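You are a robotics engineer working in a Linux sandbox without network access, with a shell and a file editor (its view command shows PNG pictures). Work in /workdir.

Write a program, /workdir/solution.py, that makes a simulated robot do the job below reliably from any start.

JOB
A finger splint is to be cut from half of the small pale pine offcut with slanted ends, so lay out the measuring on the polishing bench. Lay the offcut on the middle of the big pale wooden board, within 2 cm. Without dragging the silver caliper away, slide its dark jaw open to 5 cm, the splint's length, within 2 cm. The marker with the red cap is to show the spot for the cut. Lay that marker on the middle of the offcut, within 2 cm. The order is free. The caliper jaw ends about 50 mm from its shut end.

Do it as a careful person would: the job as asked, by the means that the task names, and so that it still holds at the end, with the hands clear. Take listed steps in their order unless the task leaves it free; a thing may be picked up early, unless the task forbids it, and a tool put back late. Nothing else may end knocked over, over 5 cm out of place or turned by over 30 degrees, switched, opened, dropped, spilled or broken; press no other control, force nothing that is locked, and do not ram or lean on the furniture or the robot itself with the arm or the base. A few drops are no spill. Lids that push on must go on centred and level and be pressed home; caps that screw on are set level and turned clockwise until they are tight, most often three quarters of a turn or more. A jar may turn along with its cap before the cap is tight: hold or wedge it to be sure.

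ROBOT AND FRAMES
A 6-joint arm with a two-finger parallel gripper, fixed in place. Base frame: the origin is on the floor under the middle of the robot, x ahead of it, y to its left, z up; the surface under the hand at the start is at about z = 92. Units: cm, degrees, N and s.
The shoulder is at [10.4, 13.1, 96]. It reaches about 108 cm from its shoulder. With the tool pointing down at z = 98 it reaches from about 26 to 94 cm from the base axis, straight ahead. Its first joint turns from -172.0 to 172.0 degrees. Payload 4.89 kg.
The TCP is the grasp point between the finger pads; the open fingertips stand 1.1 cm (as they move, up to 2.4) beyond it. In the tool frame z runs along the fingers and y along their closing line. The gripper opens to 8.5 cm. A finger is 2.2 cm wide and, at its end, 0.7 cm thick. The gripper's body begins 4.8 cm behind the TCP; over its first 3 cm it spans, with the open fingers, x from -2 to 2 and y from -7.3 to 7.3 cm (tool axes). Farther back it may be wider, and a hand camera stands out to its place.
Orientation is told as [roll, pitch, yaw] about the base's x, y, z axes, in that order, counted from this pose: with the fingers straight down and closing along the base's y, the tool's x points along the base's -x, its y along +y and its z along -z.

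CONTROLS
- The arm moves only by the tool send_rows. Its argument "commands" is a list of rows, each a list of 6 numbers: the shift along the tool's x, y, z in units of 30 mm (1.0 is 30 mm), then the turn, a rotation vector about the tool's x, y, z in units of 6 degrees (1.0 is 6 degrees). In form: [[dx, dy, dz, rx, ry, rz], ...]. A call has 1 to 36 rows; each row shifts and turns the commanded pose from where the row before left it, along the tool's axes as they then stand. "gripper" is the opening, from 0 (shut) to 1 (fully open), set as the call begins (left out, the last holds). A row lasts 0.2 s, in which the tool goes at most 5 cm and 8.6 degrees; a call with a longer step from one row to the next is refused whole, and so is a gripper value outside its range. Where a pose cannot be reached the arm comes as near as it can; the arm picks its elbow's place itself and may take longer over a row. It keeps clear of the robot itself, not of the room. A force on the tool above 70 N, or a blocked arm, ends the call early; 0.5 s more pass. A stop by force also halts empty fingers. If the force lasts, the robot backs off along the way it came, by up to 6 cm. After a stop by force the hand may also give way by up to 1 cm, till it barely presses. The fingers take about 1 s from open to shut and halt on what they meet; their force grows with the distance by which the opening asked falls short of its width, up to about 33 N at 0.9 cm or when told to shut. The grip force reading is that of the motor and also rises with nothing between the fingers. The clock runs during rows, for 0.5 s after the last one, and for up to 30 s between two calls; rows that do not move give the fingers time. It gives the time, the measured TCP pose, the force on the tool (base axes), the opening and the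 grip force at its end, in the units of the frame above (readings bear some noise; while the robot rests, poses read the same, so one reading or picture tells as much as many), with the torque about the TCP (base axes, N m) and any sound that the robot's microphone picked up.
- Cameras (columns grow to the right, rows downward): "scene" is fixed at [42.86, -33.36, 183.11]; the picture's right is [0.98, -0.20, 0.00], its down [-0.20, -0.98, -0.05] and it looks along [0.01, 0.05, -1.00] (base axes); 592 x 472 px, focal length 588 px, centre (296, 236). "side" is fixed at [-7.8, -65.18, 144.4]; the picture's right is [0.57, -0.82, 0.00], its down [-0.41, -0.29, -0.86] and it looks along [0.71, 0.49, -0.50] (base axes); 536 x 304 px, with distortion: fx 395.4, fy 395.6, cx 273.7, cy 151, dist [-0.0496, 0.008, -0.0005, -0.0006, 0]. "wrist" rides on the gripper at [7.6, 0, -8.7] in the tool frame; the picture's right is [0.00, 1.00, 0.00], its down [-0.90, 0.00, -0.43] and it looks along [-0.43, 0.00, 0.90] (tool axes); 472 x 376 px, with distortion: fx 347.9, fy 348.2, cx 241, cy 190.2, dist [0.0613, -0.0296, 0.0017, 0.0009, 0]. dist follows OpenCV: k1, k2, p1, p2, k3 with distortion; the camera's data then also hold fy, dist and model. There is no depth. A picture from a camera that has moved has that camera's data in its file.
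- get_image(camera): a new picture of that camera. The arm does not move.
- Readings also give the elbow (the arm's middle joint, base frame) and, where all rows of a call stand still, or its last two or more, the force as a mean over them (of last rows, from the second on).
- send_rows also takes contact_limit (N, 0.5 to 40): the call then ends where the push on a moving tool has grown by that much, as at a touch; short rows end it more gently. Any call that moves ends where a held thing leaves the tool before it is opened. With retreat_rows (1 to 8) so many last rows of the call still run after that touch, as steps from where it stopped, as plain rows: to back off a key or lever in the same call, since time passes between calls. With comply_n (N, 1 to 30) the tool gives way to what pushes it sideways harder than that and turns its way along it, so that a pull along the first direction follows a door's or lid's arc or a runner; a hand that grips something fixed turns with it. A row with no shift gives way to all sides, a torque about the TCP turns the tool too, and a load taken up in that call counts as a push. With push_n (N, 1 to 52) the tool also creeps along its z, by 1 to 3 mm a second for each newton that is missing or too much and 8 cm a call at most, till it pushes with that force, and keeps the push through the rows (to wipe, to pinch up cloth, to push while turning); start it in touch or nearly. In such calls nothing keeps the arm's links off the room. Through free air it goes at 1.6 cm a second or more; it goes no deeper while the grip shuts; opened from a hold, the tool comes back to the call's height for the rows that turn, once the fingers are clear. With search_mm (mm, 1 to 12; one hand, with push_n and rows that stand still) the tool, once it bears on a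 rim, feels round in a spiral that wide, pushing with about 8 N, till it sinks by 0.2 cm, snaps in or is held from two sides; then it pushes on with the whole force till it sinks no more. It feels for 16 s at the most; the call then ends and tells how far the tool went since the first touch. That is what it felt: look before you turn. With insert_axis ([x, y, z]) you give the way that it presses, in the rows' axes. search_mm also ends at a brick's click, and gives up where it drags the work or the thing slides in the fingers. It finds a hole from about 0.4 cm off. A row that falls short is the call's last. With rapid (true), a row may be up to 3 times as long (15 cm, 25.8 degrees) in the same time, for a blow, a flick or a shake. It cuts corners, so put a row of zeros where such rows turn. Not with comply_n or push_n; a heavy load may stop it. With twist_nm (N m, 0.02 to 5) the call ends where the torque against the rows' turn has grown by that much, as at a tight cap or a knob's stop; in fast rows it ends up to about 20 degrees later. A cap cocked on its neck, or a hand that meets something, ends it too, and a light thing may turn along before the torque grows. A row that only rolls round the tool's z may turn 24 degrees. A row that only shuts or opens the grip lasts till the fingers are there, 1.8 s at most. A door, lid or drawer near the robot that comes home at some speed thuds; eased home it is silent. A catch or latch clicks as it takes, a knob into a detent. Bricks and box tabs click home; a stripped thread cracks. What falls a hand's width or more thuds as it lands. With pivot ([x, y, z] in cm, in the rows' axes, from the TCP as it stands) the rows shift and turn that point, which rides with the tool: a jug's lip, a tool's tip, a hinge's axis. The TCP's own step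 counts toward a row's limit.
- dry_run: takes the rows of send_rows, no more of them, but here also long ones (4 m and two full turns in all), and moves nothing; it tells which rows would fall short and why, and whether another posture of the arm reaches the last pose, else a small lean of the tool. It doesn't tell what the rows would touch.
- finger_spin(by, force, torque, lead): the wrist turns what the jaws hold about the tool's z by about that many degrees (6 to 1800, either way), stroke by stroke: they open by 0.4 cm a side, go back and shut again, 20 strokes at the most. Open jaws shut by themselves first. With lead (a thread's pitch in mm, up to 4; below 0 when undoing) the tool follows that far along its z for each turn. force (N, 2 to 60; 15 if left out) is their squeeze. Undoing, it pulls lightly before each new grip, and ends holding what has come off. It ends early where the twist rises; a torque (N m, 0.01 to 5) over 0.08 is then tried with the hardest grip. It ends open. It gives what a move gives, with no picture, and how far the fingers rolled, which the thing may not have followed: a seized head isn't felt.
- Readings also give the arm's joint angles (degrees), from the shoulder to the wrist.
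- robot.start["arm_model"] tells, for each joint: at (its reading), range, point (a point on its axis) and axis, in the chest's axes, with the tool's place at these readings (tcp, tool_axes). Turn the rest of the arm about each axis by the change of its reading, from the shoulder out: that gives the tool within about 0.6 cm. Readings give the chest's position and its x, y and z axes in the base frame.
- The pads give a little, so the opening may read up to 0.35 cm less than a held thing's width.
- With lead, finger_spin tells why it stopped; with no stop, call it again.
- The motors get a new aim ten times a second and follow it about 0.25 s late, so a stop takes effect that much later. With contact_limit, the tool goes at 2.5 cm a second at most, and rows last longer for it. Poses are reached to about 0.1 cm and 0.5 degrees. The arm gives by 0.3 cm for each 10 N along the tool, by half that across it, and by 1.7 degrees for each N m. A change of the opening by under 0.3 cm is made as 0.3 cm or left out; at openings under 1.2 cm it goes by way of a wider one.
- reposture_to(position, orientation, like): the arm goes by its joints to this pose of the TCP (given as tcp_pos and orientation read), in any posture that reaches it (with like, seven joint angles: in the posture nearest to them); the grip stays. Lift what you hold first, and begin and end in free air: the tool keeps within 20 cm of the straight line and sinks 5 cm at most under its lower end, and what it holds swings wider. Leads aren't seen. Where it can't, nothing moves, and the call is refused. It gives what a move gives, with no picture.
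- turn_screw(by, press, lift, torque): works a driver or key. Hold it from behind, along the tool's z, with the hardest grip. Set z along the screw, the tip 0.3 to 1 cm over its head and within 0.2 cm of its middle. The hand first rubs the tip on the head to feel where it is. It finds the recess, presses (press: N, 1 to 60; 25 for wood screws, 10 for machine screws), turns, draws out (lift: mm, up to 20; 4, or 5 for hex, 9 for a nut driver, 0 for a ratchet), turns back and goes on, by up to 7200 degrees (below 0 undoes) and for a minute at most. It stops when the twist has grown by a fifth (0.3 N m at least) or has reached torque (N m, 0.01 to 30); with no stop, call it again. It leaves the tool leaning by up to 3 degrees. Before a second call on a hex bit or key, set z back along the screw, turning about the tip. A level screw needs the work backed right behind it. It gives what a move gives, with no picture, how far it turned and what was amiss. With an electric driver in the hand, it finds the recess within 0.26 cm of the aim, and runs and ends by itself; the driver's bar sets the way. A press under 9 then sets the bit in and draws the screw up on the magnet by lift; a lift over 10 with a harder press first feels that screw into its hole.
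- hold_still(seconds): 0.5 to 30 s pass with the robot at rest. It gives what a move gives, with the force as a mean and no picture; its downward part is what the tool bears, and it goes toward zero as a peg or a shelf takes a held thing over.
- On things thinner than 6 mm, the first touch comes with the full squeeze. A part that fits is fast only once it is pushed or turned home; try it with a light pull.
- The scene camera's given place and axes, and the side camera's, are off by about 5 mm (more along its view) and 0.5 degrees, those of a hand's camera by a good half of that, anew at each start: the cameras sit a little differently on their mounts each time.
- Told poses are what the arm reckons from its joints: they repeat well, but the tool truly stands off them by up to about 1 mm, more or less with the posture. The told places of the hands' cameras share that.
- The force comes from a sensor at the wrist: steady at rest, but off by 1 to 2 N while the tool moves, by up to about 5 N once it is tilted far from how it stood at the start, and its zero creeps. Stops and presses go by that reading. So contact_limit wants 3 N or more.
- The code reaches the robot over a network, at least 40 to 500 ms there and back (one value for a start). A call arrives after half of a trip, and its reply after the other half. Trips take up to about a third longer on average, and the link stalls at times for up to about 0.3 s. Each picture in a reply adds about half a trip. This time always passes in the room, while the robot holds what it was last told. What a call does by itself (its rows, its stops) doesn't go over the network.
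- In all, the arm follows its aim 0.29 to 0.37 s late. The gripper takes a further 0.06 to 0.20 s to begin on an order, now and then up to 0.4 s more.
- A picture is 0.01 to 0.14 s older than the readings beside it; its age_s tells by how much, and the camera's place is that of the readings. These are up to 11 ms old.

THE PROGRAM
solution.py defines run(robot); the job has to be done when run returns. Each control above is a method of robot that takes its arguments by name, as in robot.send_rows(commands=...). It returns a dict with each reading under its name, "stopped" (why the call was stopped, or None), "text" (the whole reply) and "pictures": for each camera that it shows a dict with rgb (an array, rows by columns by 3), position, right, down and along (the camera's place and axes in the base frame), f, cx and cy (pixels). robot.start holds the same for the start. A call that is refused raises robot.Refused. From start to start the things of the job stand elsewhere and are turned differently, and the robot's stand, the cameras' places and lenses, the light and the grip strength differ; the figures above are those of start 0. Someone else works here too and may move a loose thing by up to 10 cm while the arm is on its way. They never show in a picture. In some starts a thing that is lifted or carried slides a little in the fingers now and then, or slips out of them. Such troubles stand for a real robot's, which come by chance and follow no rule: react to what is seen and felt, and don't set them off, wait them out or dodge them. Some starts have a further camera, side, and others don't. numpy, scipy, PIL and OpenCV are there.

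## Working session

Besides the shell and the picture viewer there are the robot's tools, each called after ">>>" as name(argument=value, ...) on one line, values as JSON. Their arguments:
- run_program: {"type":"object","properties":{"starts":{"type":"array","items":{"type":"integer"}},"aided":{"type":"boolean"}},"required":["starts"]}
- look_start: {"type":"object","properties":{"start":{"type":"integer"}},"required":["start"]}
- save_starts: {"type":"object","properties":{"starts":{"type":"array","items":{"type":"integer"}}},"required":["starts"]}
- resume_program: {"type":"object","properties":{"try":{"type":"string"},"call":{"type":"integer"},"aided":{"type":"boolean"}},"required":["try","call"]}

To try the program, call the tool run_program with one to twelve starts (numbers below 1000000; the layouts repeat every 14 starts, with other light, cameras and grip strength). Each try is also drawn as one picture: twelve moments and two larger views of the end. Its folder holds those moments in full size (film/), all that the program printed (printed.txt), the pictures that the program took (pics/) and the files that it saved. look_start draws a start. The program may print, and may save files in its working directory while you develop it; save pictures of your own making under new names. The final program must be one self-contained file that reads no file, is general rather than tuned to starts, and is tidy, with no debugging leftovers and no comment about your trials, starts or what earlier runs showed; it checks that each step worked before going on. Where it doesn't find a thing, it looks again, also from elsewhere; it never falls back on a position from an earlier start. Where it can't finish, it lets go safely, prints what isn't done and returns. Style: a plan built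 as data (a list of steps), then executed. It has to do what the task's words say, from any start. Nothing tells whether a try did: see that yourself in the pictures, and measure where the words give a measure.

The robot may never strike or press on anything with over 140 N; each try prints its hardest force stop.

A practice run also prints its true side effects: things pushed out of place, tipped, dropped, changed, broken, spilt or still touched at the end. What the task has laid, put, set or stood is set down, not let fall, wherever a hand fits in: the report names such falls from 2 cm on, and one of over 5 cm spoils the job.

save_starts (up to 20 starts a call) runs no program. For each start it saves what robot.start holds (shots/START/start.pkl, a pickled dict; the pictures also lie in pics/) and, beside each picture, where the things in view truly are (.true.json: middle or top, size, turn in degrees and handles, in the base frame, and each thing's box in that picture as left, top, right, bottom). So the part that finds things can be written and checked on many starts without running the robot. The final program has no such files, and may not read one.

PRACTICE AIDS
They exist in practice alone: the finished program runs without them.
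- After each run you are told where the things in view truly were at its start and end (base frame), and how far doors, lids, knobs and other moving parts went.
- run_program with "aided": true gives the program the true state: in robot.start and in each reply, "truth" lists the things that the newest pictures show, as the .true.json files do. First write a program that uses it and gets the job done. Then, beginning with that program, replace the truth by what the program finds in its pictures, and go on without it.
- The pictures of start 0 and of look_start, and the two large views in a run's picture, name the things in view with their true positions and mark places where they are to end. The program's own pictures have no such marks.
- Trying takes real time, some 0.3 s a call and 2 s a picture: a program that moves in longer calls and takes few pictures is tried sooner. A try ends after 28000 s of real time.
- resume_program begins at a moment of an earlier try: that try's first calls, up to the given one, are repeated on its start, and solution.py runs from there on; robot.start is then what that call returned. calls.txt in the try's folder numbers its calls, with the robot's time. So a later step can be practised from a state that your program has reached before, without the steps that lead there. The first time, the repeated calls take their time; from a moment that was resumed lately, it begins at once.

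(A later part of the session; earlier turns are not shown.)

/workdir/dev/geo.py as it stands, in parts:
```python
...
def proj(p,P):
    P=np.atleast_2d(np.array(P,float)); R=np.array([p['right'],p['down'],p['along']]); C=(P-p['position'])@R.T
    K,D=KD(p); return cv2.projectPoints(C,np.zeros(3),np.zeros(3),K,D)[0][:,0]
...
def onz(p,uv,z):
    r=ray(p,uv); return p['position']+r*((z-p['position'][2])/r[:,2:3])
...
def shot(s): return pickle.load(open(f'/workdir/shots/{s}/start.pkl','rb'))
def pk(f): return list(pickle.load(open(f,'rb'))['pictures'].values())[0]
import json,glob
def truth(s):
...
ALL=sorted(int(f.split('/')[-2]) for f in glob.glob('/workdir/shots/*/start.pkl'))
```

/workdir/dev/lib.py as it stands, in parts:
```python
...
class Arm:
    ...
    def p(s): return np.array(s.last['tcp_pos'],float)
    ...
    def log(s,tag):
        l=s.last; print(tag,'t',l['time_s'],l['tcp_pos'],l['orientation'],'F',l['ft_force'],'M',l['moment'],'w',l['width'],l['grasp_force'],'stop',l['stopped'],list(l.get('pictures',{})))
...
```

View /tmp/a.png

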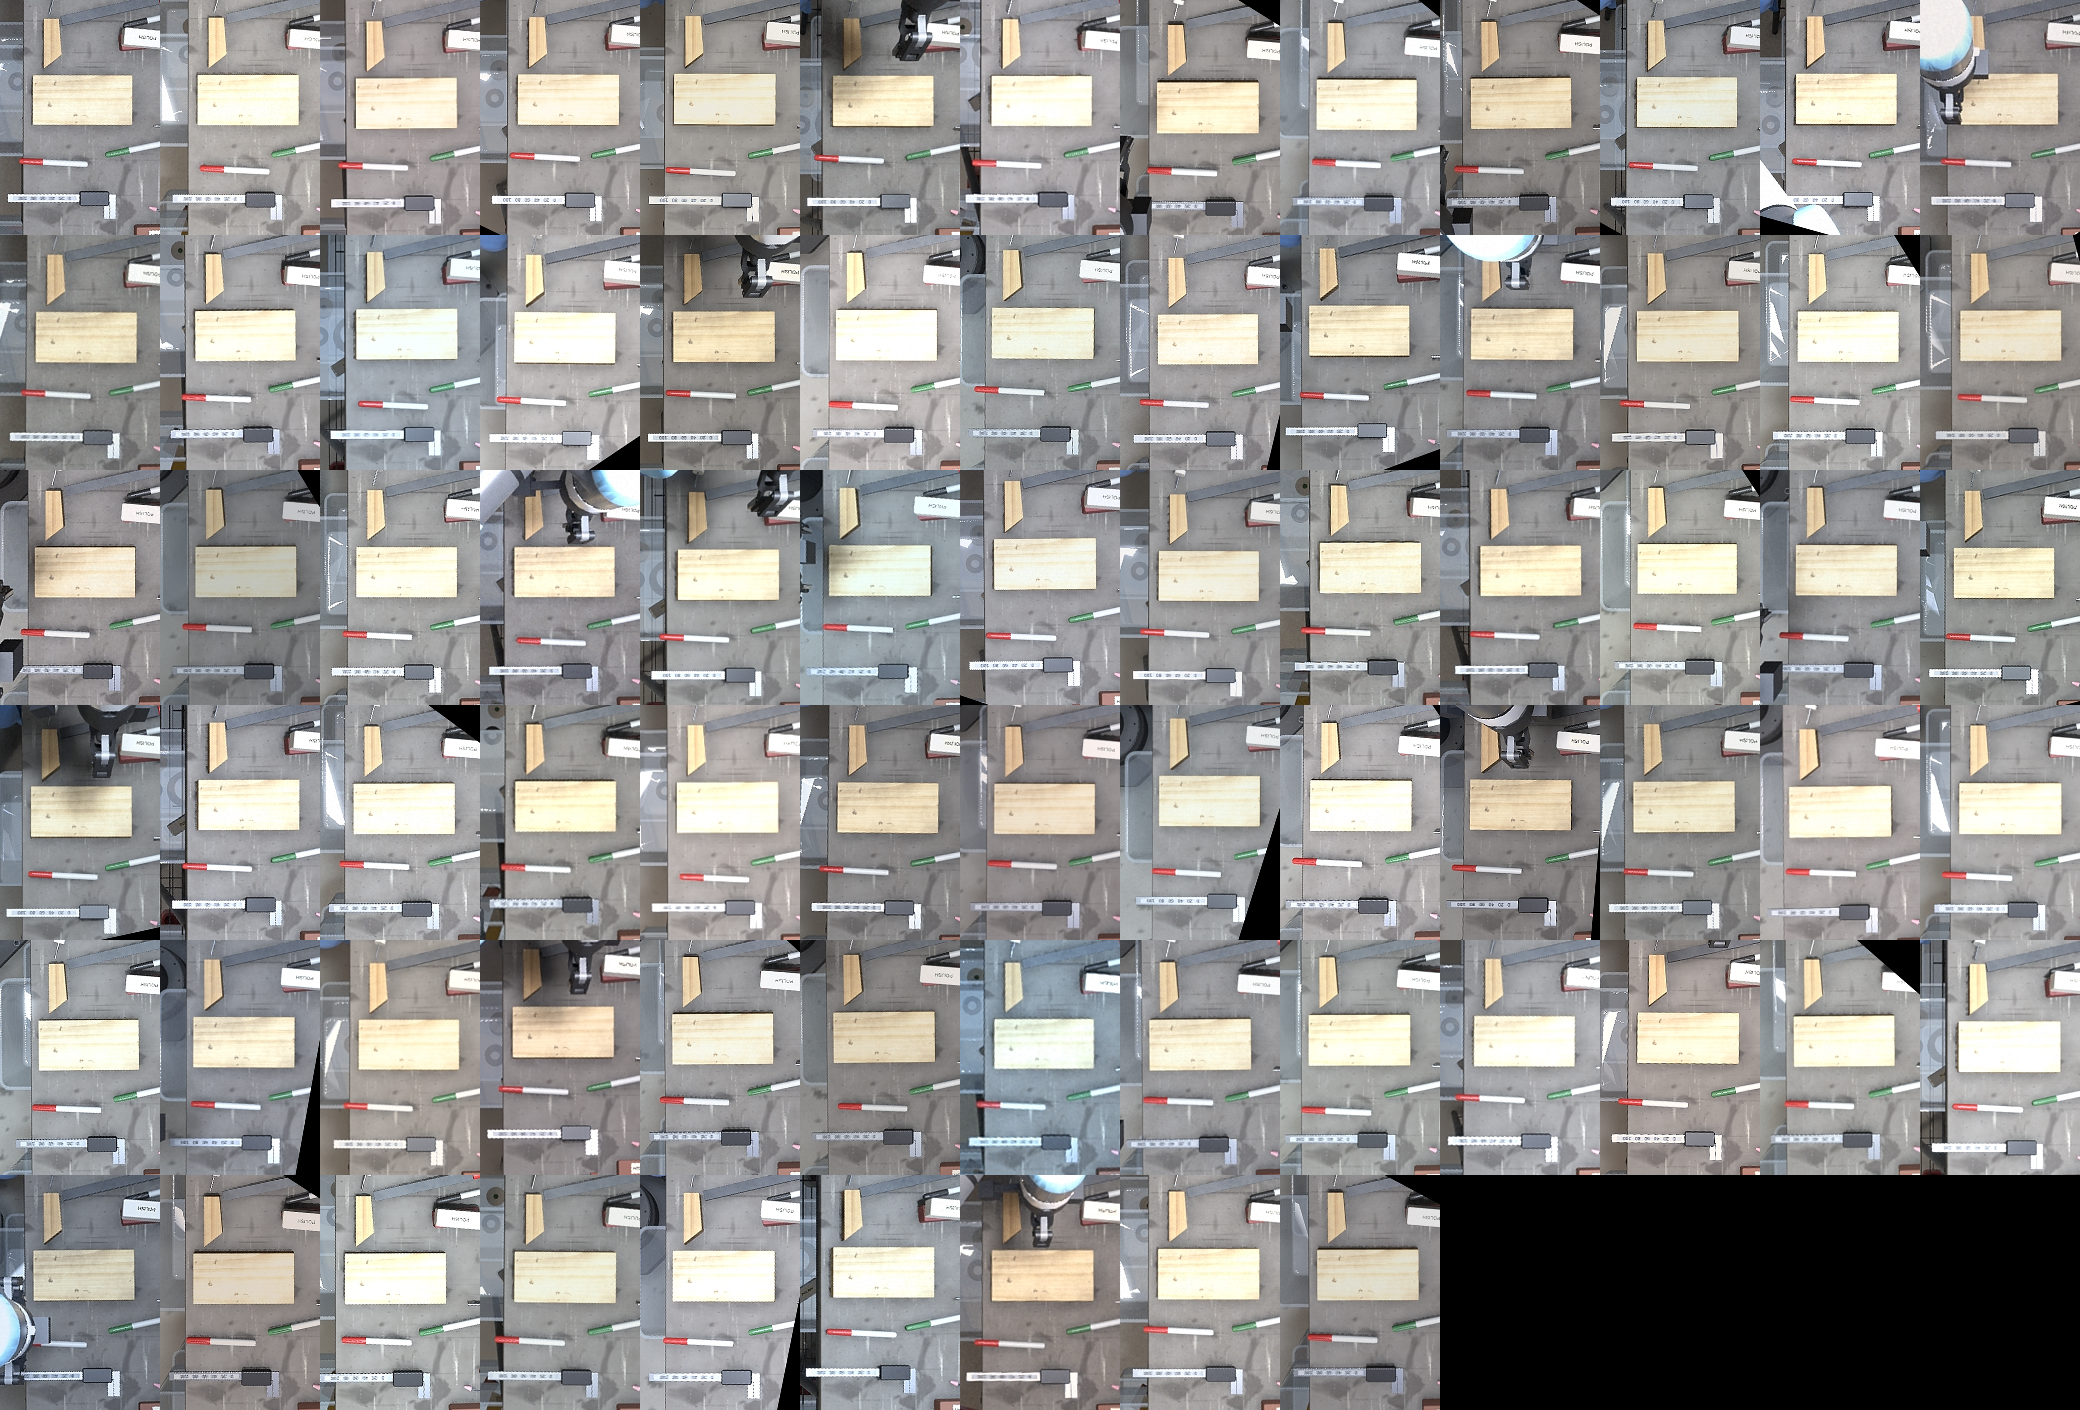

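```bash
cd /workdir/dev; cat > p_head.py <<'E'
"""Lay out the measuring for a finger splint on the polishing bench.

The pine offcut goes on the middle of the board, the red-capped marker across
the middle of the offcut, and the caliper's jaw is slid open to 5 cm.

Things are found by fitting their outlines to the pictures: roughly with the
scene camera, then closely with the wrist camera. Lengths are in cm, angles in
degrees, forces in N; heights are counted from the bench top.
"""
from dataclasses import dataclass, replace

import cv2
import numpy as np
from scipy.spatial.transform import Rotation

BENCH_Z = 92.0
BASE_AXIS = np.array([6.0, 0.0])
REACH = (28.0, 85.0)
TOOL_DOWN = np.diag([-1.0, 1.0, -1.0])
FULL_OPENING = 8.5

SPLINT_LENGTH = 5.0
JAW_TRAVEL = 13.0


E
cat > p_vision.py <<'E'
# ---------------------------------------------------------------- geometry

def heading(yaw):
    return np.array([np.cos(np.radians(yaw)), np.sin(np.radians(yaw))])


def wrap(angle, period=360.0):
    return (angle + period / 2) % period - period / 2


def ramp(value, low, high):
    return np.clip((value - low) / (high - low), 0.0, 1.0)


def box(x0, x1, y0, y1):
    return [(x0, y0), (x1, y0), (x1, y1), (x0, y1)]


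def fingertip(opening):
    """How far the fingertips stand beyond the TCP at this opening."""
    return np.sqrt(5.715 ** 2 - (opening / 2 - 0.49) ** 2) - 3.25


@dataclass(frozen=True)
class Sighting:
    """Where a thing lies. `base` is the height of its underside."""
    shape: "Shape"
    x: float
    y: float
    yaw: float
    base: float = 0.0
    score: float = 0.0
    in_view: float = 0.0
    opening: float = 0.0

    @property
    def xy(self):
        return np.array([self.x, self.y])

    def to_base(self, points):
        along, across = heading(self.yaw), heading(self.yaw + 90)
        return self.xy + np.asarray(points, float) @ np.array([along, across])

    def covers(self, x, y, margin=0.0):
        """Whether these places lie within the thing's bounding rectangle."""
        c, s = heading(self.yaw)
        dx, dy = x - self.x, y - self.y
        return ((np.abs(dx * c + dy * s) < self.shape.length / 2 + margin)
                & (np.abs(dy * c - dx * s) < self.shape.width / 2 + margin))


# ------------------------------------------------------------------ shapes

class Shape:
    """A thing's look, as probes in its own frame (x along its length).

    Edge probes ask for a sharp edge of the right direction, spot probes for a
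    colour. Each group of probes has a weight in the score.
    """

    def __init__(self, length, width, height, seed, seed_x=0.0):
        self.length, self.width, self.height = length, width, height
        self.seed, self.seed_x = seed, seed_x
        self.edges = np.zeros((0, 6))
        self.spots = []

    def outline(self, corners, low, top, weight, sides=None):
        """Edges of an upright prism; its corners run anticlockwise."""
        corners = np.array(corners, float)
        probes = []
        for side in range(len(corners)) if sides is None else sides:
            a, b = corners[side], corners[(side + 1) % len(corners)]
            count = max(3, int(np.linalg.norm(b - a) / 0.45))
            normal = np.degrees(np.arctan2(a[0] - b[0], b[1] - a[1]))
            probes += [(*(a + (b - a) * t), normal, low, top, 1.0)
                       for t in (np.arange(count) + 0.7) / (count + 0.4)]
        probes = np.array(probes)
        probes[:, 5] = weight / len(probes)
        self.edges = np.vstack([self.edges, probes])
        return self

    def colour(self, name, xs, ys, z, weight):
        points = np.array([(x, y, z) for x in xs for y in ys], float)
        self.spots.append((name, points, weight / len(points)))
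        return self


def board_shape():
    return (Shape(20.0, 10.0, 1.8, "wood")
            .outline(box(-10, 10, -5, 5), 0.0, 1.8, 2.0, sides=(0, 2))
            .outline(box(-10, 10, -5, 5), 0.0, 1.8, 2.0, sides=(1, 3))
            .colour("wood", np.linspace(-9, 9, 8), (-4, -1.5, 1.5, 4), 1.8, 2.0)
            .colour("bare", np.linspace(-9, 9, 8), (-6.2, 6.2), 0.9, 0.7)
            .colour("bare", (-11.2, 11.2), (-4, -1.5, 1.5, 4), 0.9, 0.7))


def offcut_shape(face):
    """The offcut with one face up (1) or the other (-1); +x is its point."""
    corners = [(-5.0, -1.8), (5.0, -1.8), (2.2, 1.8), (-5.0, 1.2)]
    corners = [(x, y * face) for x, y in corners][::face]
    shape = Shape(10.0, 3.6, 1.9, "wood")
    for side in range(4):
        shape.outline(corners, 0.0, 1.9, 1.0, sides=(side,))
    return (shape
            .colour("wood", (-4.3, -3, -1.5, 1.5, 2.4), (-0.8, 0, 0.8), 1.9, 1.2)
            .colour("bare", (-4, -2, 0, 2, 4), (-2.8, 2.8), 0.9, 0.8))


def marker_shape():
    """The marker; +x is its cap."""
    cap, barrel = box(2.0, 6.9, -0.72, 0.72), box(-6.9, 2.0, -0.62, 0.62)
    return (Shape(13.8, 1.3, 1.4, "red", seed_x=4.4)
            .outline(cap, 0.7, 0.7, 1.0, sides=(0, 2))
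            .outline(cap, 0.9, 0.9, 0.8, sides=(1, 3))
            .outline(barrel, 0.7, 0.7, 1.2, sides=(0, 2))
            .outline(barrel, 0.7, 0.7, 0.3, sides=(3,))
            .colour("red", np.linspace(2.4, 6.5, 6), (-0.35, 0.35), 0.9, 2.0)
            .colour("not red", np.linspace(2.4, 6.5, 5), (-1.3, 1.3), 0.7, 1.0)
            .colour("not red", (1.3, 7.6), (-0.3, 0.3), 0.9, 0.6)
            .colour("white", np.linspace(-6.3, 1.5, 9), (0,), 1.0, 1.2))


def slider_shape():
    """The caliper's dark slider with its blade and some beam; it opens to +x."""
    return (Shape(6.0, 3.0, 1.7, "dark")
            .outline(box(-3, 3, -1.5, 1.5), 0.3, 1.5, 1.4, sides=(0, 2))
            .outline(box(-3, 3, -1.5, 1.5), 0.3, 1.5, 1.2, sides=(1, 3))
            .outline(box(3.4, 9.5, -0.8, 0.8), 0.2, 0.4, 1.8, sides=(0, 2))
            .outline(box(-3.3, -2.1, 1.9, 4.2), 0.2, 0.4, 0.8, sides=(1, 2, 3))
            .colour("dark", (-2.7, -1, 1, 2.7), (-1.25, 0, 1.25), 1.6, 1.0)
            .colour("grey", (-2, 0, 2, 4.5, 7), (-0.5, 0.5), 1.0, 1.0))


def fixed_jaw_shape():
    """The caliper's fixed jaw, in the frame of the slider when that is shut."""
    jaw = box(-4.5, -3.3, -0.8, 4.2)
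    return (Shape(1.2, 5.0, 0.4, "grey")
            .outline(jaw, 0.2, 0.4, 2.0, sides=(3,))
            .outline(jaw, 0.2, 0.4, 1.0, sides=(0, 2))
            .outline(box(-4.5, -3.3, 1.6, 4.2), 0.2, 0.4, 1.0, sides=(1,)))


SHAPES = {
    "board": [board_shape()],
    "offcut": [offcut_shape(1), offcut_shape(-1)],
    "marker": [marker_shape()],
    "caliper": [slider_shape()],
}
FIXED_JAW = fixed_jaw_shape()


# ------------------------------------------------------------------ vision

def project(picture, points):
    """Pixel places of base-frame points, and whether the picture holds them."""
    axes = np.array([picture[key] for key in ("right", "down", "along")])
    local = (points - np.asarray(picture["position"])) @ axes.T
    depth = np.maximum(local[..., 2], 0.1)
    x, y = local[..., 0] / depth, local[..., 1] / depth
    k1, k2, p1, p2, k3 = picture.get("dist", np.zeros(5))
    r2 = np.minimum(x * x + y * y, 1.5)
    gain = 1 + r2 * (k1 + r2 * (k2 + r2 * k3))
    u = x * gain + 2 * p1 * x * y + p2 * (r2 + 2 * x * x)
    v = y * gain + 2 * p2 * x * y + p1 * (r2 + 2 * y * y)
    u = u * picture["f"] + picture["cx"] - 0.5
    v = v * picture.get("fy", picture["f"]) + picture["cy"] - 0.5
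    rows, columns = picture["rgb"].shape[:2]
    inside = (u > 1) & (u < columns - 2) & (v > 1) & (v < rows - 2)
    return u.astype(np.float32), v.astype(np.float32), inside


def hand_mask(picture, tcp, axes, opening):
    """The pixels of a wrist picture that the fingers take up."""
    mask = np.zeros(picture["rgb"].shape[:2], np.uint8)
    tip, half = fingertip(opening), opening / 2
    parts = [((-1.25, 1.25), (half - 0.1, half + 0.9), (tip - 4.2, tip + 0.1)),
             ((-1.1, 1.1), (half, half + 1.5), (tip - 4.2, tip - 1.2)),
             ((-2.0, 2.1), (half + 0.3, half + 4.2), (tip - 7.0, tip - 3.6))]
    for side in (-1, 1):
        for xs, ys, zs in parts:
            corners = np.array([(x, side * y, z) for x in xs for y in ys for z in zs])
            u, v, _ = project(picture, tcp + corners @ axes.T)
            hull = cv2.convexHull(np.stack([u, v], axis=1).astype(np.int32))
            cv2.fillConvexPoly(mask, hull, 1)
    return mask


class TopView:
    """A picture redrawn as seen from above, with its edge and colour maps."""

    LEVEL = 1.5
    DIRECTIONS = 18
    UNSEEN = 0.4

    def __init__(self, picture, centre, half, step, hidden=None):
        self.step = step
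        self.origin = np.asarray(centre, float) - half
        self.eye = np.asarray(picture["position"]) - [0, 0, BENCH_Z]
        ticks = np.arange(int(2 * half / step)) * step
        self.x, self.y = np.meshgrid(self.origin[0] + ticks, self.origin[1] + ticks)
        grid = np.dstack([self.x, self.y, np.full_like(self.x, BENCH_Z + self.LEVEL)])
        u, v, seen = project(picture, grid)
        if hidden is not None:
            seen &= cv2.remap(hidden, u, v, cv2.INTER_NEAREST) == 0
        seen[[0, -1], :] = seen[:, [0, -1]] = False
        self.seen = cv2.erode(seen.astype(np.uint8), np.ones((3, 3))) > 0
        rgb = cv2.GaussianBlur(picture["rgb"].astype(np.float32), (0, 0), 0.6)
        self.rgb = cv2.remap(rgb, u, v, cv2.INTER_LINEAR, borderMode=cv2.BORDER_REPLICATE)
        self.maps = self._colour_maps()
        self.sharp, self.wide = self._edge_maps()

    def _square(self, size):
        side = 2 * int(round(size / self.step / 2)) + 1
        return np.ones((side, side), np.uint8)

    def _colour_maps(self):
        red, green, blue = np.moveaxis(np.log(self.rgb + 8), 2, 0)
        redness, yellowness = red - green, green - blue
        plain = (self.seen & (np.hypot(redness, yellowness) < 0.16)
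                 & (green > np.log(50)) & (green < np.log(215)))
        if plain.sum() > 500:
            redness = redness - np.median(redness[plain])
            yellowness = yellowness - np.median(yellowness[plain])
        burnt = ramp(self.rgb[..., :2].min(axis=2), 225, 240) * ramp(yellowness, -0.06, -0.02)
        wood = ramp(yellowness, 0.05, 0.11) * ramp(redness - yellowness, 0.14, 0.04)
        wood = np.maximum(wood * ramp(redness, -0.16, -0.08), burnt)
        red_cap = ramp(redness - np.abs(yellowness), 0.15, 0.4)
        white = cv2.morphologyEx(blue, cv2.MORPH_TOPHAT, self._square(2.2))
        dark = cv2.morphologyEx(green, cv2.MORPH_BLACKHAT, self._square(4.6))
        grey = ramp(np.maximum(redness, yellowness), 0.12, 0.04)
        return {"wood": wood, "bare": 1 - wood, "red": red_cap, "not red": 1 - red_cap,
                "white": ramp(white, 0.04, 0.2) * grey, "grey": grey,
                "dark": ramp(dark, 0.05, 0.35) * grey}

    def _edge_maps(self):
        """Edge strength by direction; soft shadow borders do not count."""
        logs = np.log(self.rgb + 20)
        channels = np.dstack([logs.mean(axis=2), logs[..., 0] - logs[..., 1],
                              logs[..., 1] - logs[..., 2]])
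        tensors = []
        for blur in (0.8, 3.0):
            smooth = cv2.GaussianBlur(channels, (0, 0), blur)
            gx = cv2.Sobel(smooth, cv2.CV_32F, 1, 0, scale=0.4)
            gy = cv2.Sobel(smooth, cv2.CV_32F, 0, 1, scale=0.4)
            tensors.append([(a * b).sum(axis=2) for a, b in ((gx, gx), (gx, gy), (gy, gy))])

        def slope(tensor, angle):
            c, s = heading(angle).astype(np.float32)
            xx, xy, yy = tensor
            return np.sqrt(np.maximum(c * c * xx + 2 * c * s * xy + s * s * yy, 0))

        sharp, wide = [], []
        for angle in np.arange(self.DIRECTIONS) * 180 / self.DIRECTIONS:
            rise = (slope(tensors[0], angle) - slope(tensors[1], angle)
                    - slope(tensors[0], angle + 90))
            rise = np.maximum(rise, 0) * self.seen
            peak = cv2.dilate(rise, np.ones((3, 3), np.uint8))
            sharp.append(rise / (peak + 0.035))
            wide.append(cv2.dilate(sharp[-1], self._square(0.55)))
        return np.array(sharp), np.array(wide)

    def _cells(self, x, y, z):
        """Flat indices of the cells in which these points show."""
        scale = (self.eye[2] - self.LEVEL) / (self.eye[2] - z)
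        size = len(self.seen)
        column = (self.eye[0] + (x - self.eye[0]) * scale - self.origin[0]) / self.step
        row = (self.eye[1] + (y - self.eye[1]) * scale - self.origin[1]) / self.step
        return (np.clip(row + 0.5, 0, size - 1).astype(np.int32) * size
                + np.clip(column + 0.5, 0, size - 1).astype(np.int32))

    def allow_wood_around(self, board):
        """Wood beside a thing is no sign against it where the board lies."""
        over = board.covers(self.x, self.y, 1.0)
        self.maps["bare"] = np.where(over, 0.8, self.maps["bare"])

    def rate(self, shape, poses, rough=False):
        """Score (0 to 1) and share in view of poses given as x, y, yaw, base."""
        x, y, yaw, base = (poses[:, [i]].astype(np.float32) for i in range(4))
        c, s = np.cos(np.radians(yaw)), np.sin(np.radians(yaw))
        seen = self.seen.ravel()
        every = 3 if rough else 1
        px, py, normal, low, top, weight = shape.edges[::every].T.astype(np.float32)
        ex, ey, normal = x + c * px - s * py, y + s * px + c * py, np.radians(normal + yaw)
        facing = (self.eye[0] - ex) * np.cos(normal) + (self.eye[1] - ey) * np.sin(normal) > 0
        cells = self._cells(ex, ey, base + np.where(facing, low, top))
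        layer = np.rint(normal / np.pi * self.DIRECTIONS).astype(np.int32) % self.DIRECTIONS
        values = (self.wide if rough else self.sharp).ravel()[layer * seen.size + cells]
        groups = [(values, cells, weight * every)]
        for name, points, weight in shape.spots:
            px, py, pz = points.T.astype(np.float32)
            cells = self._cells(x + c * px - s * py, y + s * px + c * py, base + pz)
            groups.append((self.maps[name].ravel()[cells], cells, np.full(len(px), weight)))
        total = sum(w.sum() for _, _, w in groups)
        score = sum(np.where(seen[i], v, self.UNSEEN) @ w for v, i, w in groups)
        return score / total, sum(seen[i] @ w for _, i, w in groups) / total

    def refine(self, shape, pose, base_at):
        pose = np.array(pose[:3], float)
        ticks = np.arange(-3, 4)
        offsets = np.array([(a, b, c) for a in ticks for b in ticks for c in ticks])
        for shift, turn in ((0.15, 1.6), (0.08, 0.8), (0.04, 0.3)):
            poses = pose + offsets * [shift, shift, turn]
            poses = np.column_stack([poses, base_at(poses)])
            score, in_view = self.rate(shape, poses)
            best = np.argmax(score - 1e-5 * np.abs(offsets).sum(axis=1))
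            pose = poses[best, :3]
        return Sighting(shape, pose[0], pose[1], wrap(pose[2]), poses[best, 3],
                        score[best], in_view[best])

    def find(self, shapes, base_at, allowed, yaws=np.arange(0, 360, 6.0)):
        """The best fit of any of the shapes with its middle where allowed."""
        stride = max(1, int(round(0.45 / self.step)))
        seeds = cv2.dilate(self.maps[shapes[0].seed].astype(np.float32), self._square(0.8))
        seeds = ((seeds > 0.5) & self.seen)[::stride, ::stride]
        seed_x, seed_y = self.x[::stride, ::stride][seeds], self.y[::stride, ::stride][seeds]
        fits = []
        for shape in shapes:
            ranked = []
            for yaw in yaws:
                dx, dy = heading(yaw) * shape.seed_x
                poses = np.column_stack([seed_x - dx, seed_y - dy, np.full(len(seed_x), yaw)])
                poses = poses[allowed(poses[:, 0], poses[:, 1])]
                if len(poses):
                    poses = np.column_stack([poses, base_at(poses)])
                    score = self.rate(shape, poses, rough=True)[0]
                    ranked += [(score[i], *poses[i]) for i in np.argsort(-score)[:4]]
            fits += [self.refine(shape, pose[1:], base_at)
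                     for pose in sorted(ranked, reverse=True)[:10]]
        return max(fits, key=lambda fit: fit.score, default=None)

    def jaw_opening(self, slider):
        """The slider's sighting with the caliper's opening; None if not seen."""
        openings = np.arange(-0.3, JAW_TRAVEL + 0.3, 0.04)
        poses = np.array([(*slider.to_base((-gap, 0)), slider.yaw, slider.base)
                          for gap in openings])
        score, in_view = self.rate(FIXED_JAW, poses)
        best = np.argmax(score * (in_view > 0.8))
        if in_view[best] <= 0.8 or score[best] < 0.35:
            return None
        return replace(slider, opening=openings[best])


E
cat > t_scene.py <<'E'
import sys,time
from geo import *
exec(open('p_head.py').read()+open('p_vision.py').read())
def reach(x,y):
    r=np.hypot(x-6,y); return (r>28)&(r<85)&(x>25)
flat=lambda P: np.zeros(len(P))
def one(s):
    T=truth(s); p=shot(s)['pictures']['scene']; t0=time.time()
    c=onz(p,[[p['cx'],p['cy']]],92)[0,:2]
    v=TopView(p,c,48,.16); out=f'{s:6d} '
    B=np.array(T['board']['centre'][:2])
    tr={'board':(B,0),'offcut':(B+[-6,11.2],-90),'marker':(np.array(T['marker']['centre'][:2]) if 'marker' in T else B,177),'caliper':(B+[2.5,-20],180)}
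    for n in SHAPES:
        f=v.find(SHAPES[n],flat,reach); e=f.xy-tr[n][0]
        g=v.find(SHAPES[n],flat,lambda x,y: reach(x,y)&(np.hypot(x-tr[n][0][0],y-tr[n][0][1])>(9 if n=='board' else 5)))
        out+=f'| {n[0]} {e[0]:5.1f} {e[1]:5.1f} {wrap(f.yaw-tr[n][1],180 if n=="board" else 360):5.1f} s{f.score:.2f} x{g.score if g else 0:.2f} '
        if n=='caliper':
            o=v.jaw_opening(f); out+=f'{o.opening if o else np.nan:.2f}'
    return out+f' {time.time()-t0:.1f}s'
if __name__=='__main__':
    from multiprocessing import Pool
    cv2.setNumThreads(1)
    for o in Pool(2).imap(one,[int(a) for a in sys.argv[1:]] or ALL): print(o,flush=True)
E
OMP_NUM_THREADS=1 timeout 570 python3 t_scene.py $(seq 0 27)
```

```text
     0 | b  -0.9   0.0   0.0 s0.90 x0.54 | o  -0.6   0.2  -0.1 s0.81 x0.73 | m  -0.7   0.3  -0.6 s0.85 x0.67 | c  -0.8   0.4   1.0 s0.80 x0.54 0.02 2.7s
     1 | b   0.5   0.2   0.0 s0.91 x0.55 | o   0.4   0.3  -0.1 s0.89 x0.70 | m   0.3   0.1   0.3 s0.87 x0.65 | c   0.5   0.2   0.8 s0.78 x0.51 0.06 2.2s
     2 | b   0.1  -0.6   0.2 s0.91 x0.54 | o   0.0  -0.5   0.4 s0.84 x0.72 | m   0.0  -0.7   0.6 s0.84 x0.66 | c   0.3  -0.6   0.9 s0.77 x0.55 -0.18 2.2s
     3 | b   0.6   0.1  -0.1 s0.90 x0.53 | o   0.4   0.4  -0.1 s0.77 x0.65 | m   0.3   0.1  -0.5 s0.86 x0.72 | c -22.2  26.9  88.8 s0.59 x0.59 nan 2.4s
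     4 | b  -0.2   0.1   0.0 s0.83 x0.55 | o  -0.2   0.3   0.6 s0.88 x0.64 | m  -0.4   0.0   0.1 s0.85 x0.79 | c  -9.3  53.9  89.7 s0.53 x0.53 nan 2.0s
     5 | b  -0.5  -0.3  -0.2 s0.84 x0.49 | o  -0.6  -0.2  -0.6 s0.74 x0.65 | m  -0.7  -0.2  -0.2 s0.86 x0.64 | c -16.6  39.3  90.0 s0.59 x0.59 nan 3.4s
     6 | b  -0.8  -0.1   0.0 s0.83 x0.49 | o  -0.7   0.1  -0.2 s0.78 x0.68 | m  -1.0   0.1   0.1 s0.83 x0.58 | c  -0.9   0.2   0.6 s0.72 x0.59 -0.26 2.4s
     7 | b   0.4  -1.2   0.0 s0.91 x0.49 | o   0.2  -1.3   0.0 s0.84 x0.70 | m   0.3  -1.5   0.4 s0.87 x0.73 | c   0.5  -1.2  -0.8 s0.66 x0.52 0.02 2.1s
     8 | b   0.3  -0.6   0.0 s0.88 x0.49 | o   0.5  -0.4   0.2 s0.80 x0.72 | m   0.3  -0.6  -0.1 s0.86 x0.59 | c   0.3  -0.6   0.0 s0.67 x0.49 -0.14 1.7s
     9 | b  -0.9  -0.3   0.3 s0.90 x0.56 | o  -1.1  -0.5  -0.1 s0.86 x0.74 | m  -1.0  -0.6   0.4 s0.86 x0.73 | c  -0.7  -0.5   0.6 s0.71 x0.48 -0.26 1.8s
    10 | b  -0.2  -0.6  -0.1 s0.78 x0.50 | o   0.1  -0.7  -0.5 s0.79 x0.63 | m   0.1  -0.3   0.1 s0.87 x0.79 | c -15.7  41.2  90.0 s0.63 x0.63 nan 2.3s
    11 | b   0.1   0.2   0.0 s0.91 x0.52 | o   0.1   0.2   0.1 s0.84 x0.64 | m  -0.1   0.1   0.1 s0.87 x0.64 | c -23.6  16.9 -90.0 s0.61 x0.61 nan 2.7s
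    12 | b   0.4   0.2  -0.1 s0.76 x0.49 | o  27.5  17.6 -76.4 s0.64 x0.64 | m  -0.0   0.0   0.1 s0.84 x0.71 | c -20.4  21.1  85.8 s0.47 x0.47 nan 2.3s
    13 | b   0.1  -0.4  -0.5 s0.92 x0.53 | o   0.1  -0.2  -0.3 s0.85 x0.71 | m  -0.2  -0.4  -0.3 s0.82 x0.75 | c  -0.1  -0.4   0.6 s0.77 x0.54 0.02 2.3s
    14 | b  -0.1   0.2   0.0 s0.90 x0.49 | o  -0.2   0.0   0.2 s0.86 x0.71 | m  -0.1   0.0   0.5 s0.85 x0.62 | c   0.1   0.2   1.2 s0.70 x0.56 -0.18 2.1s
    15 | b   0.2   0.3   0.0 s0.88 x0.50 | o  -0.0   0.3  -0.2 s0.79 x0.64 | m   0.1   0.1  -0.3 s0.84 x0.72 | c -16.0  42.4  93.1 s0.57 x0.57 nan 2.3s
    16 | b  -0.1  -0.7  -0.3 s0.87 x0.49 | o  -0.1  -0.4   0.3 s0.82 x0.64 | m  -0.3  -0.5  -0.3 s0.86 x0.62 | c -15.6  57.3 -90.3 s0.53 x0.53 nan 2.1s
    17 | b  -0.4  -0.3   0.2 s0.94 x0.54 | o  -0.4   0.1  -0.1 s0.81 x0.69 | m  -0.5  -0.4  -0.1 s0.86 x0.78 | c   1.0  -0.5   0.0 s0.66 x0.54 nan 2.1s
    18 | b   0.2   0.3   0.0 s0.89 x0.47 | o   0.3   0.5  -0.3 s0.87 x0.69 | m   0.1   0.1   0.1 s0.87 x0.62 | c   0.3   0.2   0.0 s0.76 x0.49 -0.14 1.7s
    19 | b  -0.4   0.4  -0.3 s0.92 x0.49 | o  -0.4   0.7   0.3 s0.89 x0.74 | m  -0.7   0.4  -0.1 s0.85 x0.60 | c  -0.4   0.3   0.5 s0.78 x0.46 -0.18 1.5s
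    20 | b   0.4  -0.8   0.0 s0.91 x0.53 | o   0.3  -0.7  -0.9 s0.81 x0.72 | m   0.5  -0.8   0.9 s0.85 x0.62 | c   0.6  -0.6   1.0 s0.80 x0.53 -0.18 1.7s
    21 | b  -1.2   0.7   0.0 s0.91 x0.55 | o  -1.4   0.8   0.0 s0.81 x0.64 | m  -1.3   0.8   0.3 s0.85 x0.64 | c -16.7  24.5  91.6 s0.61 x0.61 nan 2.2s
    22 | b  -0.7   0.2  -0.1 s0.90 x0.49 | o  17.4   1.1 -99.2 s0.70 x0.70 | m  -0.9   0.2   0.1 s0.86 x0.61 | c  -0.7   0.0   0.0 s0.77 x0.52 -0.02 1.8s
    23 | b   0.3  -0.2   0.0 s0.87 x0.52 | o   0.3   0.1  -0.3 s0.83 x0.62 | m   0.2  -0.4   0.2 s0.85 x0.65 | c -20.4  26.2 -87.4 s0.51 x0.51 nan 1.5s
    24 | b   0.5  -0.2   0.0 s0.90 x0.55 | o   0.4  -0.0  -0.3 s0.86 x0.66 | m   0.3  -0.2  -0.1 s0.86 x0.61 | c   0.5  -0.2   0.9 s0.81 x0.52 -0.18 1.5s
    25 | b   1.1   0.0   0.3 s0.87 x0.52 | o   0.9   0.1   0.1 s0.86 x0.63 | m   0.9  -0.1   0.5 s0.86 x0.65 | c   1.1   0.0   1.6 s0.77 x0.52 0.02 1.4s
    26 | b  -0.0  -0.1   0.2 s0.86 x0.49 | o  -0.0  -0.1  -0.7 s0.86 x0.73 | m  -0.1  -0.2   0.4 s0.85 x0.67 | c   0.0  -0.1   0.1 s0.66 x0.51 -0.26 1.6s
    27 | b   0.2  -0.3   0.0 s0.81 x0.44 | o   0.1   0.1  -0.4 s0.85 x0.63 | m   0.1  -0.2   0.7 s0.86 x0.60 | c   0.3  -0.3   0.0 s0.76 x0.48 -0.02 1.1s
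```

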